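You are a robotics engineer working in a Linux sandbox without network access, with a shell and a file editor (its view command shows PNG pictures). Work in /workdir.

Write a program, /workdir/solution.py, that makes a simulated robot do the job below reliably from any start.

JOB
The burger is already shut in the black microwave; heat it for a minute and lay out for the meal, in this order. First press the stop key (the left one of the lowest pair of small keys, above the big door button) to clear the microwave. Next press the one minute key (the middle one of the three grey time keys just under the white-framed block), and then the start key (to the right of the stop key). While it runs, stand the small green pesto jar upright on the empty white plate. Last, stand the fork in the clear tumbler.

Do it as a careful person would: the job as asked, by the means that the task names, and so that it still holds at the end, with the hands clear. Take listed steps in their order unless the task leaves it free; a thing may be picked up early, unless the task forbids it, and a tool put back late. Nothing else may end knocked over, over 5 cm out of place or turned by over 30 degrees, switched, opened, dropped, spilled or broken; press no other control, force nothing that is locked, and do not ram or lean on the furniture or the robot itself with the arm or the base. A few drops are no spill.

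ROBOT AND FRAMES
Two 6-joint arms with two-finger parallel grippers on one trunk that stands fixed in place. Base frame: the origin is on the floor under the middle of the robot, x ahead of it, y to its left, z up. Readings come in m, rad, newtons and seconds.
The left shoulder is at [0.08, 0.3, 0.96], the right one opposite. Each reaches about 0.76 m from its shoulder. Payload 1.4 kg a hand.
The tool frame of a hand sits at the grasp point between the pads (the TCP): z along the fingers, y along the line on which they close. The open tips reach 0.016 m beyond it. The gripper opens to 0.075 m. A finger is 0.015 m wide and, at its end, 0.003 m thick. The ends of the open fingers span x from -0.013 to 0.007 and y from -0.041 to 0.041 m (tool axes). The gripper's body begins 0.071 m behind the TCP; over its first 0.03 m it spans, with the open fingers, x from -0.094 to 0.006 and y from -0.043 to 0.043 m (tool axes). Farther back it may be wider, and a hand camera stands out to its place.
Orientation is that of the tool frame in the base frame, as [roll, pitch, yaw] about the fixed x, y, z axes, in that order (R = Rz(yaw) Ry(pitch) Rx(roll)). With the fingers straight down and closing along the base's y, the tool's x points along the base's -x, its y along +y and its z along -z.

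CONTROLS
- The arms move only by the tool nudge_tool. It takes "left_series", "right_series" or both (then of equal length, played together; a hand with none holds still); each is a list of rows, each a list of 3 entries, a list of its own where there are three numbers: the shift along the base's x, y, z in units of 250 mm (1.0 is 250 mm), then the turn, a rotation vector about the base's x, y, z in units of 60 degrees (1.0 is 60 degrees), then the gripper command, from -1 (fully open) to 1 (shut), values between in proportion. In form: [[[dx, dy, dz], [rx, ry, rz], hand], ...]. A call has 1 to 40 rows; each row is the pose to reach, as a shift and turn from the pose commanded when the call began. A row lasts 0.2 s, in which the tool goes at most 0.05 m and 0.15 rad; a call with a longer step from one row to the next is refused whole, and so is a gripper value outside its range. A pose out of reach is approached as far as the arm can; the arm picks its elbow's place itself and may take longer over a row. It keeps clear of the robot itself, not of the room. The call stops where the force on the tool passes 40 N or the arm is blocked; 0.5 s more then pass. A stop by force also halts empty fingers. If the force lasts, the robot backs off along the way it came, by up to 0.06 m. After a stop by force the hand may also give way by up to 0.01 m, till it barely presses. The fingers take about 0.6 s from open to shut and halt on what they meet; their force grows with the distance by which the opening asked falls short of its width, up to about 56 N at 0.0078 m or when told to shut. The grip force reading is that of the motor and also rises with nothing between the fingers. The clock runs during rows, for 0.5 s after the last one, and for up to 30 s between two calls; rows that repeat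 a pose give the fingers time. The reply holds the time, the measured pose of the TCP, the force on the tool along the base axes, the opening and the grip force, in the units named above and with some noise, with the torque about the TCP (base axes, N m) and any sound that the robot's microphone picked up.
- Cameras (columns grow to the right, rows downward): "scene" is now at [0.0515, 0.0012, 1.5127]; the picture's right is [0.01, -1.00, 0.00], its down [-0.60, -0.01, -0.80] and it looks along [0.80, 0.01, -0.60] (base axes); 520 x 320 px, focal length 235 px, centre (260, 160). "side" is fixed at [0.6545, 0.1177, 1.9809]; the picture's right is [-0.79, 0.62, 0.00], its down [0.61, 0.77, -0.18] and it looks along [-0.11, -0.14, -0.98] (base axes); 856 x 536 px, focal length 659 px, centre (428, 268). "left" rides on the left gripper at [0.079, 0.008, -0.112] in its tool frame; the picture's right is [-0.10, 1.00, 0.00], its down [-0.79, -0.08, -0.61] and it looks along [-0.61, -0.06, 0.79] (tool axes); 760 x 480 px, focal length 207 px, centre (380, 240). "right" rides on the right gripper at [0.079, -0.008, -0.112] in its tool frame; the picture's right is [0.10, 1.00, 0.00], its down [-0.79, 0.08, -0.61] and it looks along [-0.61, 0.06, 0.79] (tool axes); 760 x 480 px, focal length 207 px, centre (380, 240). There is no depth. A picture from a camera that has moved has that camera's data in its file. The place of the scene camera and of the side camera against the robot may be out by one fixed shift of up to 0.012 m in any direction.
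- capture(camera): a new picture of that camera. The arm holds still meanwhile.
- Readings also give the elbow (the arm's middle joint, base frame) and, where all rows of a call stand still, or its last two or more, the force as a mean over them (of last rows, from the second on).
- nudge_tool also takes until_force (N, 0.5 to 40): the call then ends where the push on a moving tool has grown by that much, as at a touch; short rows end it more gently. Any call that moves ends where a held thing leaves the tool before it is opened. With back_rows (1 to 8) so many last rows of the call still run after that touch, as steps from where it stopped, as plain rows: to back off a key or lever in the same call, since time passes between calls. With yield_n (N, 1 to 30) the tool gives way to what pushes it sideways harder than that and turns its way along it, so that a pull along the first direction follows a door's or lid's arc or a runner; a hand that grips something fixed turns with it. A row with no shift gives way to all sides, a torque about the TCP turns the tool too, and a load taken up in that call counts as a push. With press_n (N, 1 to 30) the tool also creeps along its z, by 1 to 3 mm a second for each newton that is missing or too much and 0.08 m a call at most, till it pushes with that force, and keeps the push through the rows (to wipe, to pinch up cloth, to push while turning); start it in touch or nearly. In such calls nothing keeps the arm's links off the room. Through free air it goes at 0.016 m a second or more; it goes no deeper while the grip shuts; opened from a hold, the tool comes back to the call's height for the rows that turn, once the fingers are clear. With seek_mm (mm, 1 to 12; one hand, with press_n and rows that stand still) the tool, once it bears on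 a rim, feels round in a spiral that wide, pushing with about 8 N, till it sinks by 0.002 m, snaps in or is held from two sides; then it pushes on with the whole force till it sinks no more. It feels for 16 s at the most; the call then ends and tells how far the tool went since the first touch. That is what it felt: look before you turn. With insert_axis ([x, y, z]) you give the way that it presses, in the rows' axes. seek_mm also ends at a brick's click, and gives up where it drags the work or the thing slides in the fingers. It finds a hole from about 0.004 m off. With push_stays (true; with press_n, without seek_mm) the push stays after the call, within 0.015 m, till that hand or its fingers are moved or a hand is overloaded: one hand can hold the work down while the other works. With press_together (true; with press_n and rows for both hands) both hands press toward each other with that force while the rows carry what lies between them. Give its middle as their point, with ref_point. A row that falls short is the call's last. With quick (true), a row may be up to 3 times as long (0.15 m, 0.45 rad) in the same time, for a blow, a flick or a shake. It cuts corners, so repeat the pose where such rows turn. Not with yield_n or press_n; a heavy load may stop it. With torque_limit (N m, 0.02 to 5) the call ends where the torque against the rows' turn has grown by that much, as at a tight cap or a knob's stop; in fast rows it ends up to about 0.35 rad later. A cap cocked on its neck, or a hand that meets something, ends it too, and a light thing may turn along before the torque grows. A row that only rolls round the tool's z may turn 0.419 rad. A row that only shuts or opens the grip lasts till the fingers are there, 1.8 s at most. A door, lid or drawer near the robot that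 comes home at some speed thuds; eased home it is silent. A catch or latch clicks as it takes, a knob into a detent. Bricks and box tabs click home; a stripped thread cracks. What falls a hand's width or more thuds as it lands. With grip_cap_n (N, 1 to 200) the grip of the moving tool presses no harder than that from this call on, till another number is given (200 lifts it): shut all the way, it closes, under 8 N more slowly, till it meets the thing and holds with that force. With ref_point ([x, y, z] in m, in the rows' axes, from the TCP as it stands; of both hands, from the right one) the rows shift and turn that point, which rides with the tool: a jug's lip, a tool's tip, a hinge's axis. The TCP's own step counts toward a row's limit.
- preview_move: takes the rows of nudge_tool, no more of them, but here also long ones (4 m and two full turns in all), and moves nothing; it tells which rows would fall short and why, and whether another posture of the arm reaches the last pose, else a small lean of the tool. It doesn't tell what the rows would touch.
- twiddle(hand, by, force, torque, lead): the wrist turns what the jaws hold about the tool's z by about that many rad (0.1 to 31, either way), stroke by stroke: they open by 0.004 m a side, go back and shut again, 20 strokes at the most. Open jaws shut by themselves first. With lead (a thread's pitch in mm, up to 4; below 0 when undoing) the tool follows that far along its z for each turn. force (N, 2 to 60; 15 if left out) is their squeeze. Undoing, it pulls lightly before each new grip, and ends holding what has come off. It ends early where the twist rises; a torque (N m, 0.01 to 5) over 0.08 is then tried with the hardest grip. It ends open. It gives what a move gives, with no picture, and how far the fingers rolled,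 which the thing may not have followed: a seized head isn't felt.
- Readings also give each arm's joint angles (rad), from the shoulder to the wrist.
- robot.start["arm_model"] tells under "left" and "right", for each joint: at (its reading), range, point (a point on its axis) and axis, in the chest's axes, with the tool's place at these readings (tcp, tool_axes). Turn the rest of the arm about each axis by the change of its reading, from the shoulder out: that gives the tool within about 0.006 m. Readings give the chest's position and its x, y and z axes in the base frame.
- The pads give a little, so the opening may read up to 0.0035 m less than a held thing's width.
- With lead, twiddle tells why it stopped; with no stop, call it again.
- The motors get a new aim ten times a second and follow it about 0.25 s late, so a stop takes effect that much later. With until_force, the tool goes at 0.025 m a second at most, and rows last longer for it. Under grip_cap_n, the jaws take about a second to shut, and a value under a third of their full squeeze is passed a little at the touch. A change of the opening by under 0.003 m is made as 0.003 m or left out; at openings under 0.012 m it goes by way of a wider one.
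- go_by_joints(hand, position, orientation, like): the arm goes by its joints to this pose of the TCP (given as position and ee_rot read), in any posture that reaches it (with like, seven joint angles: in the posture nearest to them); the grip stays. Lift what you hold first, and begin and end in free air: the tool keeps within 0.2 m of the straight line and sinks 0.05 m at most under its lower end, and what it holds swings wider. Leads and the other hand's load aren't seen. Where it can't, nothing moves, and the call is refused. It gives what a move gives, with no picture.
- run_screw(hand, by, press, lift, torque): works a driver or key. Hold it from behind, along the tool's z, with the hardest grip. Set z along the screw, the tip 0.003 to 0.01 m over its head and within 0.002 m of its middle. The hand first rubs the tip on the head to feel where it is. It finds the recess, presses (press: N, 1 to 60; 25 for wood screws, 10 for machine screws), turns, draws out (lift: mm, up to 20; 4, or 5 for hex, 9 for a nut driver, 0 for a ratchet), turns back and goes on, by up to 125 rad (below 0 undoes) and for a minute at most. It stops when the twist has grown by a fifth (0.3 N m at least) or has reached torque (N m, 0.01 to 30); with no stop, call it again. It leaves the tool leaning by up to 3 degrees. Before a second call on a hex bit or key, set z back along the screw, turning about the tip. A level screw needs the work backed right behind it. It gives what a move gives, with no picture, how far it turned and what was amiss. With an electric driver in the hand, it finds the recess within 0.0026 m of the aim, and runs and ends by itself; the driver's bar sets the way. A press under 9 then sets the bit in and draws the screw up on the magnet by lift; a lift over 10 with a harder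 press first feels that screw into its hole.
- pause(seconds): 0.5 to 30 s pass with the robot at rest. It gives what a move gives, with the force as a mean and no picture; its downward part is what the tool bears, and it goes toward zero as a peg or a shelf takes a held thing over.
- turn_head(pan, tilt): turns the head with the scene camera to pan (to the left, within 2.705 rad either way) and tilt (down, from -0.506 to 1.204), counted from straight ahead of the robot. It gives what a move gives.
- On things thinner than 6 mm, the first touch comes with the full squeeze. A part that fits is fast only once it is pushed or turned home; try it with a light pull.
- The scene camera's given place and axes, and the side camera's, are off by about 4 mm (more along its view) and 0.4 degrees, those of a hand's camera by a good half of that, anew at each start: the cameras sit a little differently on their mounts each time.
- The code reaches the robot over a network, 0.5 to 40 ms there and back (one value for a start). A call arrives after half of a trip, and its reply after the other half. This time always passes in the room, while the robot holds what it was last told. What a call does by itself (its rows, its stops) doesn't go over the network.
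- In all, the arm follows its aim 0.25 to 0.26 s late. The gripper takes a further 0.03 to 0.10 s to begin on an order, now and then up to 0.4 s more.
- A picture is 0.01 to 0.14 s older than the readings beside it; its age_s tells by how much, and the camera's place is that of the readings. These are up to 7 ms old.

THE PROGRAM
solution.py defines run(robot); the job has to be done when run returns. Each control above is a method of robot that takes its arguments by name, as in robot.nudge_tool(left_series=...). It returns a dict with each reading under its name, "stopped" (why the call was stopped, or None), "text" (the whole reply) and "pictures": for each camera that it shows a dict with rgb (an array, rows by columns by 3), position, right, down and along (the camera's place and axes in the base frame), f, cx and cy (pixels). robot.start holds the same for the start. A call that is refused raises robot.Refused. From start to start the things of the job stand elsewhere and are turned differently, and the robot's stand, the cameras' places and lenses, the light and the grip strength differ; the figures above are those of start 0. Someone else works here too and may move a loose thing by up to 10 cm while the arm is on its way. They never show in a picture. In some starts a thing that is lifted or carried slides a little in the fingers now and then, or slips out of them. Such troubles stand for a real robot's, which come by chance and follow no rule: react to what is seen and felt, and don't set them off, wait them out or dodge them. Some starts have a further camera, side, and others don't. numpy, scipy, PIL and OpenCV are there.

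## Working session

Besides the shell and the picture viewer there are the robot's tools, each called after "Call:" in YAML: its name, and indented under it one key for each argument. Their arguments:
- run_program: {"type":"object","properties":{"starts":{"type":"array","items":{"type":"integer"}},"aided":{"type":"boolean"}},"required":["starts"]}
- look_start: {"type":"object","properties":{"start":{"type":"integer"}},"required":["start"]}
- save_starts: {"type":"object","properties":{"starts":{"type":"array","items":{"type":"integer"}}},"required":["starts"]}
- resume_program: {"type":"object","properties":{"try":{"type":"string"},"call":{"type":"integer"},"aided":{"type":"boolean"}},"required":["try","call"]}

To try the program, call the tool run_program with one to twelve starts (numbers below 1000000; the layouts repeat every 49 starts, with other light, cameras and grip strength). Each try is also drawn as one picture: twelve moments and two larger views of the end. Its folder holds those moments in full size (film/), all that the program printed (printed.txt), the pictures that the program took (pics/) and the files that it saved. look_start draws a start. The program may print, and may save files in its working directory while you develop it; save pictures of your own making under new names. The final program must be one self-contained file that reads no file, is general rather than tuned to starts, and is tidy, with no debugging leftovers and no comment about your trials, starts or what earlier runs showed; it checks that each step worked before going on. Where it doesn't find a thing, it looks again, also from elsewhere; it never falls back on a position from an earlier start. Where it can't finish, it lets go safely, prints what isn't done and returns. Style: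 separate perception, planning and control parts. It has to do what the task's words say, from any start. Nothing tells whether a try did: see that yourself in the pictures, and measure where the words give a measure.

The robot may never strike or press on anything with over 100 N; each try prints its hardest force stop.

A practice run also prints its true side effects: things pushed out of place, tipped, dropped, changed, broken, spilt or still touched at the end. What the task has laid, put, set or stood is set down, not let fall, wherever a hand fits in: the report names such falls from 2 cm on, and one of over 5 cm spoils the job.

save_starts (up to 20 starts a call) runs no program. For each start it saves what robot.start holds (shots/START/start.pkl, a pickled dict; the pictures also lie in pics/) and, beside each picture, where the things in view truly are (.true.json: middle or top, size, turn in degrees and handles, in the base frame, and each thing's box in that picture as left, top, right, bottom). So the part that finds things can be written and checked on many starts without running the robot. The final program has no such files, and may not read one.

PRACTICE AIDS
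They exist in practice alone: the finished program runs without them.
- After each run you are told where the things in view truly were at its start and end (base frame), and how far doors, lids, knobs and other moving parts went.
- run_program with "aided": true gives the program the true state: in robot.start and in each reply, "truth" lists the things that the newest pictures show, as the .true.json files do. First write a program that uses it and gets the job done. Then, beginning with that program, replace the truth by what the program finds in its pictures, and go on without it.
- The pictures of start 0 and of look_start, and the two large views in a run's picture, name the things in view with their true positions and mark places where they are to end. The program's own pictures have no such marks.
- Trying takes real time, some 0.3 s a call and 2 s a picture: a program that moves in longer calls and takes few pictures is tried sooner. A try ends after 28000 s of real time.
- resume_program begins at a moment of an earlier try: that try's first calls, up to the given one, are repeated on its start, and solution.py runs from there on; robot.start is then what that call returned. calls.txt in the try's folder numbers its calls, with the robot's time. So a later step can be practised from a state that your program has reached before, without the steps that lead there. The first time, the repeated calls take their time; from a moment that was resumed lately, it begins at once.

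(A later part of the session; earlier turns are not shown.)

```bash
cd /workdir; cat src/e_control.py
```

```text
# ======================================================================================
# Control: the robot
# ======================================================================================

class Machine:
    """The robot with its newest readings."""

    def __init__(self, robot):
        self.robot, self.readings = robot, robot.start
        self.left, self.right = Arm(self, "left"), Arm(self, "right")
        self.head = None

    @property
    def clock(self):
        return self.readings["clock"]

    def move(self, paths):
        """Plays a path for each of the given arms."""
        length = max(map(len, paths.values()))
        paths = {arm: path + path[-1:] * (length - len(path)) for arm, path in paths.items()}
        for first in range(0, length, 40):
            parts = {arm: path[first:first + 40] for arm, path in paths.items()}
            try:
                self.readings = self.robot.nudge_tool(**{f"{arm.side}_series": arm.rows(part) for arm, part in parts.items()})
            except self.robot.Refused as refusal:
                raise Setback(f"a move was refused: {refusal}") from refusal
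            stopped, short = self.readings["stopped"], "out of reach" in self.readings["text"]
            for arm, part in parts.items():
                if stopped or short:
                    arm.aim = arm.pose
                else:
                    arm.aim, arm.lag = part[-1], part[-1].position - arm.pose.position
            if stopped or short and any(apart(arm.aim.position, path[-1].position) > 0.02 for arm, path in paths.items()):
                raise Setback(f"a move was cut short: {stopped or 'out of reach'}")

    def wait_until(self, clock):
        while self.clock < clock:
            self.readings = self.robot.pause(seconds=float(np.clip(clock - self.clock, 0.5, 30)))

    def heard(self, sound):
        return any(line.startswith("heard") and sound in line for line in self.readings["text"].splitlines())

    def picture(self, camera):
        return self.robot.capture(camera=camera)["pictures"][camera]

    def look(self, head=(0.0, 0.8)):
        """The head camera's picture with the head at this pan and tilt, less the arms."""
        if head != self.head:
            self.readings, self.head = self.robot.turn_head(pan=head[0], tilt=head[1]), head
        view = View(self.picture("scene"))
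        for arm in (self.left, self.right):
            for part in arm.parts():
                view.hide(part)
        return view


class Load(NamedTuple):
    """A thing in the hand."""
    pose: Pose              # in tool axes
    hull: np.ndarray        # points in its own axes
    taken_at: Pose          # the hand's pose when it took it

    @property
    def points(self):
        return self.pose.carry(self.hull)


class Arm:
    def __init__(self, machine, side):
        self.machine, self.side = machine, side
        self.kinematics = Kinematics(machine.robot.start, side)
        self.aim = self.pose            # the commanded pose
        self.lag = np.zeros(3)          # by how much the soft joints stay behind it
        self.opening = FULL_OPENING     # as commanded
        self.load = None
        self.camera_offset = np.zeros(3)

    def reading(self, name):
        return self.machine.readings[f"{self.side}_{name}"]

    @property
    def pose(self):
        return Pose(np.array(self.reading("position")), Rotation.from_euler("xyz", self.reading("ee_rot")).as_matrix())

    @property
    def width(self):
        return self.reading("gripper_width")

    @property
    def holds(self):
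        return self.load is not None and self.width > 0.002

    @property
    def parked(self):
        return np.linalg.norm(self.pose.position - PARK[self.side].position) < 0.05

    def parts(self):
        """Sets of points that span the gripper, the camera with its stalk, and the forearm."""
        points = self.pose.carry(hand_points(self.width))
        corners = 0.045 * np.vstack([np.eye(3), -np.eye(3)])
        return points[:36], points[36:48], np.vstack([points[48:], self.reading("elbow") + corners])

    def rows(self, path):
        grip = 1 - 2 * self.opening / FULL_OPENING
        return [[((pose.position - self.aim.position) / 0.25).tolist(),
                 (turn_between(self.aim.axes, pose.axes) / np.radians(60)).tolist(), grip] for pose in path]

    def follow(self, path):
        self.machine.move({self: path})

    def go(self, *stops, step=0.04):
        self.follow(straight(self.aim, *stops, step=step))

    def route(self, pose):
        points = hand_points(self.opening)
        return self.kinematics.overhead(self.aim, pose, np.vstack([points, self.load.points]) if self.holds else points)

    def travel(self, pose):
        self.follow(self.route(pose))

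    def shift(self, shift, step=0.04):
        self.go(self.aim.shifted(shift), step=step)

    def steer(self, pose, step=0.02):
        """Goes to the pose, allowing for the lag."""
        self.go(pose.shifted(self.lag), step=step)

    def settle(self, pose, within=0.003):
        for _ in range(2):
            if np.linalg.norm(pose.position - self.pose.position) > within:
                self.steer(pose)

    def lower(self, floor):
        """Sinks in short steps till the hand rests on something, which is expected near the height `floor`."""
        stalled = 0.0
        while stalled < (0.008 if self.pose.position[2] < floor + 0.012 else 0.03):
            before = self.pose.position[2]
            if before < floor - 0.025:
                break
            step = np.clip(before - floor - 0.008, 0.006, 0.016)
            self.shift(-step * UP, step=0.006)
            sunk = before - self.pose.position[2]
            stalled = stalled + step - sunk if sunk < 0.6 * step else 0.0
        return self.pose.position[2] - floor

    def set_fingers(self, opening):
        self.opening, self.load = opening, None
        self.follow([self.aim] * 2)

    def grip(self, load, least, most):
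        """Shuts on a thing whose width lies between least and most."""
        self.set_fingers(0.0)
        if not least < self.width < most:
            raise Setback("the fingers did not close on the thing")
        self.load = load

    def finger_look(self, picture):
        return (picture, *self.pose, self.width)

    def look(self, hide_load=True):
        picture, pose = dict(self.machine.picture(self.side)), self.pose
        picture["position"] = picture["position"] + pose.axes @ self.camera_offset
        view = hand_view(picture, *pose, self.width)
        if self.holds and hide_load:
            view.hide(pose.carry(self.load.points))
        return view


# ======================================================================================
# Control: the job
# ======================================================================================

PARK = {"left": Pose(np.array([0.16, 0.58, 1.15]), tool_axes(70, 40)),
        "right": Pose(np.array([0.30, -0.33, 1.20]), tool_axes(0, 5))}
HEAD_POSES = [(0.0, 0.8), (-0.35, 0.6), (0.35, 0.85)]
LOOKOUTS = {"left": [(0.45, 0.27), (0.55, 0.15), (0.42, 0.08)], "right": [(0.47, -0.22), (0.52, -0.05)]}
SHAPES = {"jar": jar_shape, "plate": plate_shape, "tumbler": tumbler_shape}
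SIZES = {"jar": (0.03, 0.09), "plate": (0.1, 0.02), "tumbler": (0.04, TUMBLER_RIM)}
ENOUGH = {"jar": (0.42, 0.42), "plate": (0.45, 0.45), "tumbler": (0.29, 0.4), "fork": (0.4, 0.5)}    # scores: head, hand
ATTEMPTS = 5


class Job:
    def __init__(self, robot):
        self.machine = Machine(robot)
        self.arms = self.left, self.right = self.machine.left, self.machine.right
        self.known = {}         # where each thing was last seen
        self.panel = None
        self.keyed = False      # whether a time may have been entered
        self.started = None     # when the microwave began to run

    # ---- looking

    def spot(self, view, name, near=None, reach=0.14, z=COUNTER):
        """The thing in this picture, or None."""
        if name == "fork":
            sighting = find_fork(view, self.known["tumbler"], near, reach)
        else:
            sighting = find_round(view, SHAPES[name], near, reach, z)
        if sighting.score < ENOUGH[name][view.pivot is not None]:
            return None
        self.known[name] = at_height(sighting.place, COUNTER)
        return sighting

    def search(self, arm, name, first=()):
        """Looks for the thing with a hand's camera, at these places and then all over its side."""
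        for place in [*first, *(at_height(lookout, COUNTER) for lookout in LOOKOUTS[arm.side])]:
            arm.travel(plan_overview(arm.kinematics, place))
            sighting = self.spot(arm.look(), name, place, 0.16)
            if sighting:
                return sighting
        return None

    def survey(self, name):
        """Finds the thing anew, with the head camera or else with the hands'."""
        if any(self.spot(self.machine.look(head), name) for head in HEAD_POSES):
            return
        for arm in self.arms[::-1] if name in ("jar", "plate") else self.arms:
            if not arm.holds:
                sighting = self.search(arm, name)
                self.park(arm)
                if sighting:
                    return
        raise Setback(f"the {name} is not to be seen")

    def glance(self, name):
        return self.spot(self.machine.look(), name, self.known[name])

    def obstacles(self, *names):
        return [Obstacle(self.known[name], *SIZES[name]) for name in names]

    # ---- getting ready, and clear

    def park(self, *arms):
        self.machine.move({arm: arm.route(PARK[arm.side]) for arm in arms})

    def get_ready(self):
        start = self.machine.robot.start
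        looks = {arm: [arm.finger_look(start["pictures"][arm.side])] for arm in self.arms}
        self.park(*self.arms)
        for arm in self.arms:
            arm.camera_offset = camera_offset(looks[arm] + [arm.finger_look(self.machine.picture(arm.side))])[0]
        for name in ("plate", "jar", "tumbler"):
            self.survey(name)

    def withdraw(self, arm):
        """Takes an empty hand out from between the things."""
        if arm.parked:
            return
        with suppress(Setback):
            arm.set_fingers(FULL_OPENING if arm.width > 0.02 else arm.opening)
            if arm.pose.position[2] < CLEAR_HEIGHT + 0.05:
                arm.steer(arm.pose.backed(0.06))
        with suppress(Setback):
            self.park(arm)

    def put_back(self, arm):
        with suppress(Setback):
            arm.travel(arm.load.taken_at.shifted(0.04 * UP))
            arm.lower(arm.load.taken_at.position[2])
        arm.set_fingers(min(FULL_OPENING, arm.width + 0.025))

    def attempt(self, step):
        """Runs a step, and after a setback clears the empty hands and starts over."""
        for tries_left in reversed(range(ATTEMPTS)):
            try:
                return step()
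            except Setback as setback:
                print(f"Setback: {setback}.")
                for arm in self.arms:
                    if arm.holds and not tries_left:
                        self.put_back(arm)
                    if not arm.holds:
                        self.withdraw(arm)
                if not tries_left:
                    raise

    # ---- the microwave

    def see_panel(self):
        """Brings the panel's place up to date and tells what its display shows."""
        for _ in range(4):
            view, before = self.right.look(), self.panel
            panel = track_panel(view, before)
            jump = np.linalg.norm(panel.origin - before.origin)
            if panel.score > 0.5 and jump < 0.12:
                self.panel = panel
                if jump < 0.02:
                    return read_display(view, panel)
        raise Setback("the microwave's keys are not to be seen")

    def face_panel(self):
        for head in HEAD_POSES:
            self.panel = find_panel(self.machine.look(head))
            if self.panel and self.panel.score > 0.35:
                break
        else:
            raise Setback("the microwave's panel is not to be seen")
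        arm = self.right
        arm.opening = 0.0
        heading = arm.kinematics.heading_to(self.panel.origin)
        arm.travel(tip_pose(self.panel.origin - 0.14 * level(heading) + 0.05 * UP, tool_axes(heading - 20, 20, 95)))
        self.see_panel()

    def push(self, key, depth):
        """Closes in on the key look by look and pushes it once, by `depth` mm; tells whether it clicked."""
        arm = self.right
        axes = plan_key_axes(arm.kinematics, self.panel, key, self.obstacles("jar", "plate"))
        arm.go(*key_approach(self.panel, key, axes))
        for _ in range(8):
            self.see_panel()
            tip = self.panel.locate(arm.pose.carry(KEY_TIP))
            miss, gap = np.subtract(KEYS[key], tip[:2]) - (0, 1.2), -tip[2]
            if gap < 4.5:
                break
            arm.shift(np.r_[miss * (0.9 if gap > 8 else 0.5), 0.5 * gap] @ self.panel.axes / 1000, step=0.01)
        on_target = gap < 4.5 and (np.abs(miss) < (4.5, 3.5)).all()
        arm.follow(key_stroke(arm.aim, self.panel, gap + depth) if on_target else [arm.aim.backed(0.025)])
        return self.machine.heard("click")

    def press(self, key, wanted=None):
        """Pushes the key, deeper each time, till it clicks or the display shows what is wanted."""
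        for depth in (3, 3, 4, 5, 6):
            clicked = self.push(key, depth)
            if clicked and wanted is None:
                return
            for _ in range(3 if wanted else 0):
                if self.see_panel().startswith(wanted):
                    return
                self.machine.wait_until(self.machine.clock + 0.7)
            if clicked:
                break
        raise Setback(f"the {key} key did not work")

    def start_microwave(self):
        self.face_panel()
        self.press("stop")
        if self.keyed:      # a running microwave is only paused by the first press
            self.press("stop")
        self.keyed = True
        self.press("one minute", " 100")
        self.press("start", " 05")
        self.started = self.machine.clock
        self.right.go(tip_pose(self.panel.point(0, 10, -65), self.right.aim.axes))

    # ---- the jar

    def take_jar(self, arm):
        """Closes in on the jar look by look, and grips it."""
        arm.opening = FULL_OPENING
        for _ in range(3):
            jar = self.known["jar"]
            axes = plan_jar_grip(arm.kinematics, jar, self.known["plate"], self.obstacles("plate", "tumbler"))
            arm.travel(jar_overlook(jar, axes))
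            seen = self.spot(arm.look(), "jar", jar)
            if not seen:
                break
            if apart(seen.place, jar) > 0.035:
                continue
            for distance, leash, enough in ((0.095, 0.008, 0.42), (0.055, 0.004, 0.25)):
                arm.steer(jar_pose(seen.place, axes).backed(distance))
                seen = track_round(arm.look(), jar_shape, seen.place, leash)
                if seen.score < enough:
                    arm.go(jar_overlook(jar, axes))
                    break
            else:
                arm.steer(jar_pose(seen.place, axes))
                arm.settle(jar_pose(seen.place, axes))
                return arm.grip(Load(seen.pose.seen_from(arm.pose), JAR_HULL, arm.pose), 0.054, 0.066)
        raise Setback("the jar is not where it was")

    def place_jar(self, arm):
        """Carries the jar low over the plate's rim, and sets it down in the middle."""
        carrying = Pose(at_height(arm.pose.position, arm.load.taken_at.position[2] + 0.042), arm.aim.axes)
        if arm.pose.position[2] < carrying.position[2] - 0.02:
            arm.steer(carrying.shifted(0.02 * UP), step=0.015)
        arm.settle(carrying, 0.006)
        for _ in range(3):
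            if not self.glance("plate"):
                self.spot(arm.look(), "plate", self.known["plate"])
            pose = plan_set_down(arm.kinematics, arm.load.pose, self.known["plate"], self.obstacles("tumbler"))
            arm.steer(pose.shifted(0.033 * UP), step=0.025)
            plate = track_round(arm.look(), plate_shape, self.known["plate"])
            if plate.score > 0.6 and apart(plate.place, self.known["plate"]) < 0.04:
                break
        else:
            raise Setback("the plate is not where it was")
        self.known["plate"] = plate.place
        pose = plan_set_down(arm.kinematics, arm.load.pose, plate.place, self.obstacles("tumbler"))
        arm.steer(pose.shifted(0.018 * UP))
        arm.lower(pose.position[2])
        arm.set_fingers(FULL_OPENING)
        arm.go(pose.backed(0.08), pose.backed(0.12).shifted(0.06 * UP))

    def jar_on_plate(self, view):
        jar = self.spot(view, "jar", self.known["plate"], z=COUNTER + PLATE_FLOOR)
        plate = self.spot(view, "plate", self.known["plate"])
        return bool(jar and plate and apart(jar.place, plate.place) < 0.045)

    def arm_for_jar(self):
        """The right arm, unless the jar or the plate is far off for it and nearer to the left."""
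        left, right = (max(arm.kinematics.distance_to(self.known[name]) for name in ("jar", "plate")) for arm in self.arms)
        return self.left if right > max(0.6, left + 0.02) else self.right

    def stand_jar(self):
        arm = next((arm for arm in self.arms if arm.holds), None)
        if arm is None:
            if self.right.parked:
                if self.jar_on_plate(self.machine.look()):
                    return
                self.survey("jar")
            arm = self.arm_for_jar()
            if arm is self.left:
                self.park(self.right)
            self.take_jar(arm)
        self.place_jar(arm)
        if not self.jar_on_plate(arm.look()):
            raise Setback("the jar is not seen standing on the plate")
        self.park(arm)

    # ---- the fork

    def follow_fork(self, arm, fork):
        """The fork as the hand sees it now, or None if it doesn't lie as it did."""
        view = arm.look()
        seen = track_fork(view, fork)
        rival = track_fork(view, find_fork(view, self.known["tumbler"], fork.place, 0.12))
        moved = rival.score > seen.score + 0.04 and apart(rival.place, seen.place) > 0.025
        return seen if seen.score > 0.68 and level(seen.heading) @ level(fork.heading) > 0.95 and not moved else None

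    def take_fork(self, arm):
        """Closes in on the fork look by look, and grips it with the fingertips on the counter."""
        arm.opening = FORK_OPENING
        self.spot(self.machine.look(), "fork")
        for _ in range(3):
            fork = self.search(arm, "fork", [self.known["fork"]] if "fork" in self.known else [])
            if not fork:
                break
            grip = plan_fork_grip(arm.kinematics, fork, self.obstacles("tumbler", "jar", "plate"))
            arm.travel(grip.overlook(fork, 0.12, arm.kinematics.heading_to(fork.place)))
            for distance in (0.055, 0.022, 0.012):
                fork = self.follow_fork(arm, fork)
                if not fork:
                    break
                pose = grip.pose(fork)
                arm.steer(grip.overlook(fork, distance) if distance > 0.03 else pose.backed(distance))
            else:
                arm.lower(pose.position[2])
                arm.grip(Load(fork.pose.seen_from(pose), FORK_HULL, pose), 0.003, 0.014)
                return arm.go(pose.backed(0.04), step=0.015)
        raise Setback("the fork is not to be seen")

    def check_hold(self, arm):
        """Allows for a slide of the fork between the pads."""
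        score, pose = find_held_fork(arm.look(hide_load=False), arm.pose, arm.load.pose)

    def tumbler_stays(self, tumbler):
        if self.glance("tumbler") and apart(self.known["tumbler"], tumbler) > 0.035:
            raise Setback("the tumbler has been moved")

    def place_fork(self, arm):
        """Hangs the fork over the tumbler, makes sure of that, and lowers it to the floor."""
        for _ in range(3):
            expected = self.known["tumbler"]
            arm.travel(tumbler_overlook(arm.kinematics, expected))
            if not self.spot(arm.look(), "tumbler", expected):
                self.survey("tumbler")
            elif apart(self.known["tumbler"], expected) < 0.04:
                break
        else:
            raise Setback("the tumbler is not where it was")
        tumbler = self.known["tumbler"]
        self.check_hold(arm)
        entry, rest = plan_insertion(arm.kinematics, arm.load.points, tumbler, self.obstacles("jar", "plate"))
        arm.go(entry.shifted(0.04 * UP), step=0.03)
        arm.settle(entry.shifted(0.022 * UP))
        self.check_hold(arm)
        self.tumbler_stays(tumbler)
        arm.steer(entry.shifted(-0.025 * UP))
        arm.steer(rest.shifted(0.025 * UP))
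        if abs(arm.lower(rest.position[2])) > 0.022:
            raise Setback("the fork did not come to rest on the tumbler's floor")
        self.tumbler_stays(tumbler)
        self.known["tumbler"], self.tines_down = tumbler, arm.load.pose.axes[0, 0] > 0
        arm.set_fingers(0.05)
        arm.go(rest.backed(0.09).shifted(0.015 * UP), rest.backed(0.12).shifted(0.08 * UP))

    def fork_in_tumbler(self, arm):
        arm.travel(tumbler_overlook(arm.kinematics, self.known["tumbler"]))
        view = arm.look()
        self.spot(view, "tumbler", self.known["tumbler"])
        return find_standing_fork(view, self.known["tumbler"], self.tines_down) > 0.3

    def stand_fork(self):
        arm = self.left
        if not arm.holds:
            self.survey("tumbler")
            self.take_fork(arm)
        self.place_fork(arm)
        if not self.fork_in_tumbler(arm):
            raise Setback("the fork is not seen standing in the tumbler")
        self.park(arm)

    def wait_out_the_minute(self):
        self.machine.wait_until(self.started + 60)
        self.jar_on_plate(self.machine.look())


def run(robot):
    job = Job(robot)
    steps = {"finding the things": job.get_ready, "starting the microwave": job.start_microwave,
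             "standing the jar on the plate": job.stand_jar, "standing the fork in the tumbler": job.stand_fork,
             "waiting for the microwave": job.wait_out_the_minute}
    for index, step in enumerate(steps.values()):
        try:
            job.attempt(step)
        except (Setback, robot.Refused) as trouble:
            print(f"Not done: {', '.join(list(steps)[index:])} ({trouble}).")
            return
    print("Done.")
```

```bash
cd /workdir; cat src/b_things.py
```

```text
# ======================================================================================
# Perception: pictures
# ======================================================================================

def blur(image, sigma):
    return cv2.GaussianBlur(image, (0, 0), sigma)


def ramp(values, low, high):
    return np.clip((values - low) / (high - low), 0, 1)


def edge_field(channels, floor=5.0):
    """Direction of edges as a doubled angle, of length 1 where they stand clear of the grain."""
    across, down = (cv2.Sobel(channels, cv2.CV_32F, *axis) for axis in ((1, 0), (0, 1)))
    xx, xy, yy = (blur((a * b).sum(axis=2), 0.7) for a, b in ((across, across), (across, down), (down, down)))
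    strength = xx + yy
    return np.dstack([yy - xx, -2 * xy]) / (strength + floor * np.percentile(strength[::3, ::3], 30) + 1e-4)[..., None]


def line_field(shade):
    """The same for thin dark lines; along bright ones it is negative."""
    xx, xy, yy = (cv2.Sobel(shade, cv2.CV_32F, *order) for order in ((2, 0), (1, 1), (0, 2)))
    strength = np.hypot(yy - xx, 2 * xy)
    return np.dstack([yy - xx, -2 * xy]) / np.hypot(strength, 4 * np.percentile(strength[::3, ::3], 30) + 1e-2)[..., None]


class View:
    """A picture with its pinhole camera. That of a hand may be tilted about `pivot`, its TCP."""

    def __init__(self, picture, pivot=None):
        self.rgb = np.asarray(picture["rgb"], np.float32)
        self.grey = self.rgb.mean(axis=2)
        self.position = np.array(picture["position"], float)
        self.axes = np.array([picture["right"], picture["down"], picture["along"]], float)
        self.focal = float(picture["f"])
        self.centre = np.array([picture["cx"], picture["cy"]]) - 0.5
        self.pivot = pivot
        self.free = np.ones(self.grey.shape, np.float32)    # 0 where the robot hides the room

    def project(self, points):
        local = (points - self.position) @ self.axes.T
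        return local[..., :2] / np.maximum(local[..., 2:], 1e-3) * self.focal + self.centre

    def project_placed(self, points, places, turns):
        """Columns and rows (places x points) of a thing's points with the thing at each place and turn."""
        poses = self.axes @ np.dstack([turns, places - self.position])
        local = poses.reshape(-1, 4).astype(np.float32) @ np.c_[points, np.ones(len(points))].T.astype(np.float32)
        scale = self.focal / np.maximum(local[2::3], 1e-3)
        return local[0::3] * scale + float(self.centre[0]), local[1::3] * scale + float(self.centre[1])

    def ray(self, pixel):
        return (np.asarray(pixel) - self.centre) / self.focal @ self.axes[:2] + self.axes[2]

    def sample(self, image, points, border=cv2.BORDER_CONSTANT):
        return cv2.remap(image, self.project(points).astype(np.float32), None, cv2.INTER_LINEAR, borderMode=border)

    def shows(self, points):
        pixels = self.project(points)
        return ((pixels > 0) & (pixels < self.grey.shape[::-1])).all(axis=-1)

    def hide(self, points):
        """Takes the space spanned by these points out of the picture."""
        pixels = np.clip(self.project(points), -3000, 3000).round().astype(np.int32)
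        cv2.fillConvexPoly(self.free, cv2.convexHull(pixels), 0)

    @cached_property
    def shades(self):
        """Log brightness and a softer green against blue."""
        logs = np.log(self.rgb + 12)
        return np.dstack([blur(np.log(self.grey + 12), 0.6), 0.5 * blur(logs[..., 1] - logs[..., 2], 1.0)])

    @cached_property
    def edges(self):
        return edge_field(self.shades) * self.free[..., None]

    @cached_property
    def dark_lines(self):
        return line_field(self.shades[..., 0]) * self.free[..., None]

    @cached_property
    def odd(self):
        """Where something small differs from what lies round it."""
        size = 2 * int(np.clip(0.03 * self.focal / abs(self.position[2] - COUNTER), 8, 50)) + 1
        around = blur(cv2.medianBlur(self.rgb.astype(np.uint8), size).astype(np.float32), 2)
        change = np.log((blur(self.rgb, 0.6) + 12) / (around + 12))
        shade, warmth = change.mean(axis=2), blur(change[..., 0] - change[..., 2], 1.0)
        return ramp(blur(np.hypot(shade, 2.5 * warmth), 0.7), 0.04, 0.14)

    @cached_property
    def colours(self):
        """Maps from 0 to 1 of what each pixel is or is not, judged against the counter's colour."""
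        counter = counter_grid(*WORK_AREA, 0.01)
        pixels = self.sample(self.rgb, counter)[self.sample(self.free * (1 - self.odd), counter) > 0.9]
        grey = np.median(pixels, axis=0) if len(pixels) else self.rgb.mean(axis=(0, 1))
        red, green, blue = np.moveaxis((blur(self.rgb, 0.6) + 6) / (grey + 6), 2, 0)
        tint = blur(np.hypot(np.log(red / green), np.log(blue / green)), 1.0)
        plain = ramp(green, 0.4, 0.55) * ramp(green, 1.8, 1.5) * ramp(tint, 0.28, 0.15)
        maps = dict(odd=self.odd, black=ramp(green, 0.7, 0.45), not_plain=1 - plain, not_bare=1 - plain * (1 - self.odd),
                    not_white=ramp(np.minimum(red, blue), 1.6, 1.25),
                    not_green=1 - ramp(np.log(green / blue), 0.08, 0.25) * ramp(np.log(green / red), -0.02, 0.06))
        return {name: (image * self.free).astype(np.float32) for name, image in maps.items()}


# ======================================================================================
# Perception: jar, plate, tumbler and fork
# ======================================================================================

WORK_AREA = (np.array([0.26, -0.50]), np.array([0.76, 0.52]))   # what the arms reach of a counter


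def counter_grid(low, high, step, z=COUNTER):
    x, y = np.meshgrid(np.arange(low[0], high[0], step), np.arange(low[1], high[1], step))
    return np.dstack([x, y, np.full(x.shape, z)])


@dataclass
class Sighting:
    place: np.ndarray       # the middle of the thing's foot
    heading: float
    score: float

    @property
    def pose(self):
        return Pose(self.place, turn(np.radians(self.heading) * UP))


class Cue:
    """Lines (n x 3, in mm) of a thing that show in a picture as "edges" or as "dark_lines"."""

    def __init__(self, kind, weight, *lines):
        self.kind, self.weight = kind, weight
        self.points = np.vstack([line[1:] + line[:-1] for line in lines]) / 2000
        self.ahead = self.points + np.vstack([np.diff(line, axis=0) for line in lines]) / 10000

    def keep(self, chosen):
        self.points, self.ahead = self.points[chosen], self.ahead[chosen]

    def match(self, view, places, turns):
        pixels = view.project_placed(self.points, places, turns)
        field = cv2.remap(getattr(view, self.kind), *pixels, cv2.INTER_LINEAR)
        x, y = np.subtract(view.project_placed(self.ahead, places, turns), pixels)
        return ((field[..., 0] * (x * x - y * y) + field[..., 1] * 2 * x * y) / (x * x + y * y + 1e-9)).mean(axis=1)


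class Patch:
    """Points (in mm) on or round a thing, to be looked up in one of a picture's colour maps."""

    def __init__(self, colour, weight, *points):
        self.colour, self.weight, self.points = colour, weight, np.vstack(points) / 1000

    def keep(self, chosen):
        self.points = self.points[chosen]

    def match(self, view, places, turns):
        pixels = view.project_placed(self.points, places, turns)
        return cv2.remap(view.colours[self.colour], *pixels, cv2.INTER_LINEAR).mean(axis=1)


def match_shape(view, shape, places, turns):
    """Scores up to 1 for a shape at each of these places and turns.

    A shape is a list of signs that add to the score, and a list of faults, each of which takes
    up to its weight's share of the score away.
    """
    signs, faults = shape
    score = sum(sign.weight * sign.match(view, places, turns) for sign in signs)
    for fault in faults:
        score = score * (1 - fault.weight * ramp(fault.match(view, places, turns), 0.25, 0.8))
    return score


def arc(radius, z, count, half_angle=180.0):
    """Points of a level circle, about the side (-x) that faces the camera."""
    angles = np.radians(np.linspace(-half_angle, half_angle, count))
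    return np.c_[-radius * np.cos(angles), radius * np.sin(angles), np.full(count, z)]


def flanks(profile, count, distance):
    """The two outlines of a round thing with this (radius, z) profile, seen from that far."""
    radii, heights = np.array(profile, float).T
    z = np.linspace(heights[0], heights[-1], count)
    radius = np.interp(z, heights, radii)
    inward = np.minimum(radius / (1000 * distance), 0.7)
    return [np.c_[-radius * inward, side * radius * np.sqrt(1 - inward ** 2), z] for side in (-1, 1)]


def jar_shape(distance):
    outline = Cue("edges", 0.8, *flanks([(29.5, 4), (29.5, 58), (25, 67)], 15, distance), arc(28.5, 1, 13, 75),
                  arc(30, 7, 9, 65), arc(30, 52, 9, 65),    # the label's edges
                  *flanks([(25.5, 77), (25.5, 88)], 5, distance), arc(25.5, 89, 13), arc(25.5, 76, 9, 70))
    lid = Patch("black", 0.2, arc(25.5, 79, 5, 50), arc(25.5, 86, 4, 45))
    return [outline, lid], [Patch("not_green", 0.6, arc(28, 60, 9, 60))]


def plate_shape(distance):
    return [Cue("edges", 1.0, arc(99.5, 19, 49))], [Patch("not_white", 0.8, arc(88, 17, 16), arc(55, 9, 10))]


def tumbler_shape(distance):
    outline = Cue("edges", 0.5, *flanks([(35.5, 8), (39, 84)], 11, distance), arc(39, 92, 25), arc(35, 0, 9, 70))
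    inside = Patch("not_plain", 0.7, arc(28, 91, 9), arc(36, 60, 5, 60), arc(35, 25, 5, 60), arc(48, 0, 7, 100))
    return [outline, Cue("dark_lines", 0.5, arc(38.5, 91, 41))], [inside]


FORK_SPINE = np.array([     # along, half width, height (mm), from the handle's end to the tines' tips
    (-97, 5.0, 3), (-88, 5.5, 3), (-27, 4.2, 8), (0, 3.2, 11), (14, 3.0, 11), (21, 4.8, 10), (30, 9.5, 7),
    (38, 11.8, 5), (50, 12.0, 3), (65, 11.5, 5), (80, 11.0, 11), (97, 10.5, 21)])


def fork_line(start, end, count, share=0.0):
    """Points along the fork, at this share of its half width from the middle."""
    along = np.linspace(start, end, count)
    width, z = (np.interp(along, FORK_SPINE[:, 0], column) for column in FORK_SPINE.T[1:])
    return np.c_[along, share * width, z]


def fork_outline(weight):
    lines = [fork_line(-96, 97, 40, side) for side in (-1, 1)] + [fork_line(58, 97, 7, side / 3) for side in (-1, 1)]
    return Cue("edges", weight, *lines, np.c_[np.full(4, -97.5), np.linspace(-4, 4, 4), np.full(4, 3)])


def fork_shape():
    body = [fork_line(-95, 45, 30)] + [fork_line(28, 94, 12, share) for share in (-0.9, -0.3, 0.3, 0.9)]
    beside = [fork_line(-96, 97, 12, side) + [0, 15 * side, 0] for side in (-1, 1)]
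    beyond = [np.c_[along, np.zeros(3), np.full(3, z)] for along, z in (([-112, -120, -128], 3), ([114, 122, 130], 21))]
    return ([fork_outline(0.6), Patch("odd", 0.4, *body)],
            [Patch("not_bare", 0.6, side) for side in beside] + [Patch("not_bare", 0.3, *beyond)])


def part_in_view(view, shape, pose):
    """The shape less those points of its signs that are hidden or out of the picture in this pose."""
    room = cv2.erode(view.free, np.ones((9, 9)), borderValue=0)
    for sign in shape[0]:
        shown = view.sample(room, pose.carry(sign.points)[None])[0] > 0.5
        if shown.mean() > 0.3:
            sign.keep(shown)
    return shape


def best_trial(merit, cover, counts):
    """Maximises a batch function near zero, with a cloud of trials that shrinks round the best ones."""
    random, mean = np.random.default_rng(0), np.zeros(len(cover))
    for count in counts:
        trials = random.multivariate_normal(mean, cover, count)
        best = trials[np.argsort(merit(trials))[-30:]]
        mean, cover = best.mean(axis=0), 1.2 * np.cov(best.T) + 0.2 * cover
    return mean


def fit_shape(view, shape, place, heading, z, swing=0.0, leash=np.inf):
    """Fine fit from a place that is good to about `leash`; the heading is free by about `swing` degrees.

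    A hand is truly a few degrees and millimetres off its readings, so in its pictures the thing
    may also seem tilted, and higher or lower than z.
    """
    pivot, loose = (place, 0.0) if view.pivot is None else (view.pivot, 1.0)

    def judge(trials):
        seeming = place + trials[:, :3] * [1, 1, loose]
        tilts = turn(trials[:, 3:] * [loose, loose, 0])
        truly = pivot + np.einsum("nji,nj->ni", tilts, seeming - pivot)
        doubt = ((truly[:, 2] - z) / 0.009) ** 2 + ((trials[:, 3:5] / 0.045) ** 2).sum(axis=1)
        doubt += (apart(truly, place) / leash) ** 2
        headings = heading + swing * trials[:, 5]
        score = match_shape(view, shape, seeming, tilts @ turn(np.radians(headings)[:, None] * UP))
        return score - 0.004 * doubt, truly, headings

    sight = np.r_[0.05 * loose * (place - view.position), 0, 0, 0]
    cover = np.diag([0.006, 0.006, 0.004, 0.04, 0.04, 1]) ** 2 + np.outer(sight, sight)
    best = best_trial(lambda trials: judge(trials)[0], cover, [1500, 700] + [300] * 11 if loose else [400] + [150] * 6)
    score, truly, headings = judge(best[None])
    return Sighting(at_height(truly[0], z), headings[0], float(score[0]))


def search_area(near, reach):
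    return WORK_AREA if near is None else (near[:2] - reach, near[:2] + reach)


def best_spots(scores, places):
    """Indices of the best score and of up to two rivals elsewhere."""
    left, found = scores.copy(), []
    while not found or (len(found) < 3 and left.max() > 0.75 * scores.max()):
        found.append(left.argmax())
        left[apart(places, places[found[-1]]) < 0.03] = -1
    return found


def find_round(view, make_shape, near, reach, z):
    """The best match for an upright round thing that stands at height z."""
    heights = [z] if view.pivot is None else z + np.linspace(-0.024, 0.024, 9)
    places = np.vstack([counter_grid(*search_area(near, reach), 0.005, height).reshape(-1, 3) for height in heights])
    places = places[view.shows(places + 0.03 * UP)]
    if len(places) == 0:
        return Sighting(view.position, 0.0, 0.0)
    facing = turn(np.radians(heading_of(places - view.position))[:, None] * UP)
    shape = make_shape(apart(places, view.position).mean())
    scores = np.concatenate([match_shape(view, shape, places[i:i + 500], facing[i:i + 500])
                             for i in range(0, len(places), 500)])
    fits = [fit_shape(view, make_shape(apart(place, view.position)), place, heading_of(place - view.position), z)
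            for place in places[best_spots(scores, places)]]
    return max(fits, key=lambda fit: fit.score)


def track_round(view, make_shape, place, leash=np.inf):
    """A round thing on the counter near where it was last seen; a part of it in view will do."""
    place, facing = at_height(place, COUNTER), heading_of(place - view.position)
    shape = part_in_view(view, make_shape(apart(place, view.position)), Pose(place, turn(np.radians(facing) * UP)))
    return fit_shape(view, shape, place, facing, COUNTER, leash=leash)


def hull_mask(shape, pixels):
    return cv2.fillConvexPoly(np.zeros(shape, np.float32), cv2.convexHull(pixels.round().astype(np.int32)), 1)


def counter_span(bare):
    """What the main bare stretch in the middle of a view from above spans: the counter less its edge."""
    solid = cv2.morphologyEx((bare > 0.5).astype(np.uint8), cv2.MORPH_OPEN, np.ones((5, 5)))
    labels = cv2.connectedComponents(solid, connectivity=4)[1]
    middle = np.outer(*(np.hanning(size) ** 2 for size in bare.shape)) * solid
    sizes = np.bincount(labels.ravel(), middle.ravel())
    main = sizes > 0.4 * sizes.max()
    return hull_mask(bare.shape, np.argwhere(main[labels])[:, ::-1]) if main.any() else np.zeros_like(bare)


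def find_fork(view, tumbler, near, reach):
    """The best match for the fork lying flat; its heading points to the tines."""
    step, half = 0.002, 60
    low, high = search_area(near, reach)
    grid = counter_grid(low - half * step, high + half * step, step, COUNTER + 0.007)
    glass = hull_mask(view.grey.shape, view.project(tumbler + np.vstack([arc(44, 94, 13), arc(42, 0, 13)]) / 1000))
    odd = view.sample(view.colours["odd"] * (1 - 0.8 * glass), grid)
    bare = view.sample(np.maximum(view.free - view.colours["not_bare"], 0.9 * glass), grid)
    odd *= counter_span(bare)
    places = grid[half:-half, half:-half].reshape(-1, 3) - 0.007 * UP
    y, x = 1000 * step * np.mgrid[-half:half + 1, -half:half + 1]
    headings, scores = np.arange(0, 180, 5.0), []
    for cos, sin, _ in map(level, headings):
        along, across = x * cos + y * sin, y * cos - x * sin
        bars = [((np.abs(along) < 97) & (np.abs(across - offset) < 5)).astype(np.float32) for offset in (0, -21, 21)]
        middle, left, right = (cv2.matchTemplate(image, bar / bar.sum(), cv2.TM_CCORR).ravel()
                               for image, bar in zip((odd, bare, bare), bars))
        scores.append(middle * np.minimum(left, right) * (left + right))
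    turned, scores = headings[np.argmax(scores, axis=0)], np.max(scores, axis=0)
    fits = [fit_shape(view, fork_shape(), places[spot], turned[spot] + flip, COUNTER, 3.0)
            for spot in best_spots(scores, places) for flip in (0, 180)]
    best = max(fits, key=lambda fit: fit.score)
    return replace(track_fork(view, best), score=best.score)


def track_fork(view, fork):
    """The fork, either way round, near where it was last seen and whatever lies beside it."""
    fits = [fit_shape(view, part_in_view(view, (fork_shape()[0], []), guess.pose), guess.place, guess.heading, COUNTER, 3.0, 0.008)
            for guess in (fork, replace(fork, heading=fork.heading + 180))]
    return max(fits, key=lambda fit: fit.score)


def fit_fork(view, shape, pose, pivot, spread):
    """The best pose near this one, and its score; `spread` is the play along and about the pivot's axes."""
    start = pose.seen_from(pivot)

    def judge(trials):
        turns = turn(trials[:, 3:])
        places, turns = pivot.carry(trials[:, :3] + turns @ start.position), pivot.axes @ turns @ start.axes
        return match_shape(view, shape, places, turns) - 0.004 * ((trials / spread) ** 2).sum(axis=1), places, turns

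    best = best_trial(lambda trials: judge(trials)[0], np.diag(np.square(spread)), [1200, 600] + [300] * 9)
    score, places, turns = judge(best[None])
    return float(score[0]), Pose(places[0], turns[0])


def find_held_fork(view, hand, held):
    """The score and the pose in tool axes of a fork that may have slid and turned between the pads."""
    shape = part_in_view(view, ([fork_outline(1.0)], []), hand.then(held))
    guesses = [Pose(np.array([slide, 0, 0]), turn([0, swing, 0])).then(held) for slide in (-0.015, 0, 0.015) for swing in (-0.2, 0, 0.2)]
    fits = [fit_fork(view, shape, hand.then(guess), hand, [0.012, 0.001, 0.003, 0.04, 0.15, 0.015]) for guess in guesses]
    score, pose = max(fits, key=lambda fit: fit[0])
    return score, pose.seen_from(hand)


def find_standing_fork(view, tumbler, tines_down):
    """The score of the best match for the fork leaning in the tumbler, toward any side."""
    low_end, scores = FORK_SPINE[-1 if tines_down else 0] * [0.001, 0, 0.001], []
    for toward, spin in product(range(0, 360, 30), (0, 180)):
        axes = Rotation.from_euler("ZYX", [toward, 120 if tines_down else -60, spin], degrees=True).as_matrix()
        foot = Pose(tumbler + TUMBLER_FLOOR * UP - 0.026 * level(toward), axes)
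        pose = foot.shifted(-axes @ low_end)
        scores.append(fit_fork(view, ([fork_outline(1.0)], []), pose, foot, [0.005, 0.007, 0.005, 0.6, 0.08, 0.12])[0])
    return max(scores)


# ======================================================================================
# Perception: the robot's own hand
# ======================================================================================

FINGER_COVER = np.array([     # mm in tool axes, y outward from the pad
    (x, y, z) for z, xs, ys in ((18, (-13, 6), (-1, 5)), (-18, (-27, 6), (-1, 15)), (-58, (-67, 6), (-1, 27))) for x in xs for y in ys])


def hand_view(picture, tcp, axes, opening):
    """A hand camera's picture, with the hand itself left out."""
    view = View(picture, tcp)
    covers = [(FINGER_COVER + [0, 500 * opening, 0]) * [1, side, 1] for side in (-1, 1)]
    for cover in covers + [np.array([(4, -60, -48), (4, 60, -48), (4, -40, -110), (4, 40, -110)])]:
        view.hide(tcp + cover @ axes.T / 1000)
    return view


FINGER_OUTSIDE = np.array([(-17, 12.1), (-9.6, 8.9), (-1.5, 7.1), (7.7, 5.5), (17.5, 3.6)])     # mm: z, out from the pad
FINGER_INSIDE_NEAR = np.array([(-17, -5.8), (-9.1, -4.6), (-0.5, -3.1), (9.1, -1.2), (14.3, 0), (17, 0.3)])
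FINGER_INSIDE_FAR = np.array([(-19.7, -10.5), (-3.5, -6.5), (1.2, -5.4), (6.2, -3.1), (14.6, 0), (17.2, 1.5)])


def camera_offset(looks):
    """How far a hand camera sits off its given place, in tool axes, by where its open fingers show.

    Each look is (picture, tcp, tool axes, opening).
    """
    def outline(picture, tcp, axes, opening):
        near = np.sign((picture["position"] - tcp) @ axes[:, 1])
        z, lines = np.linspace(-15, 17, 17), []
        for side, inside in ((near, FINGER_INSIDE_NEAR), (-near, FINGER_INSIDE_FAR)):
            edges = [np.c_[np.full(len(z), 4), side * (500 * opening + np.interp(z, *edge.T)), z] for edge in (FINGER_OUTSIDE, inside)]
            lines += edges + [np.linspace(edges[0][-1], edges[1][-1], 3) + [0, 0, 0.5]]
        return Cue("edges", 1.0, *lines)

    fits = [(View(look[0]), outline(*look), *look[1:3]) for look in looks]

    def merit(offsets):
        seen = [cue.match(view, tcp - offsets @ axes.T, np.tile(axes, (len(offsets), 1, 1))) for view, cue, tcp, axes in fits]
        return np.mean(seen, axis=0) - 0.004 * ((offsets / 0.0025) ** 2).sum(axis=1)

    offset = best_trial(merit, np.eye(3) * 0.003 ** 2, [1000] + [200] * 7)
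    return offset, float(merit(offset[None])[0])
```

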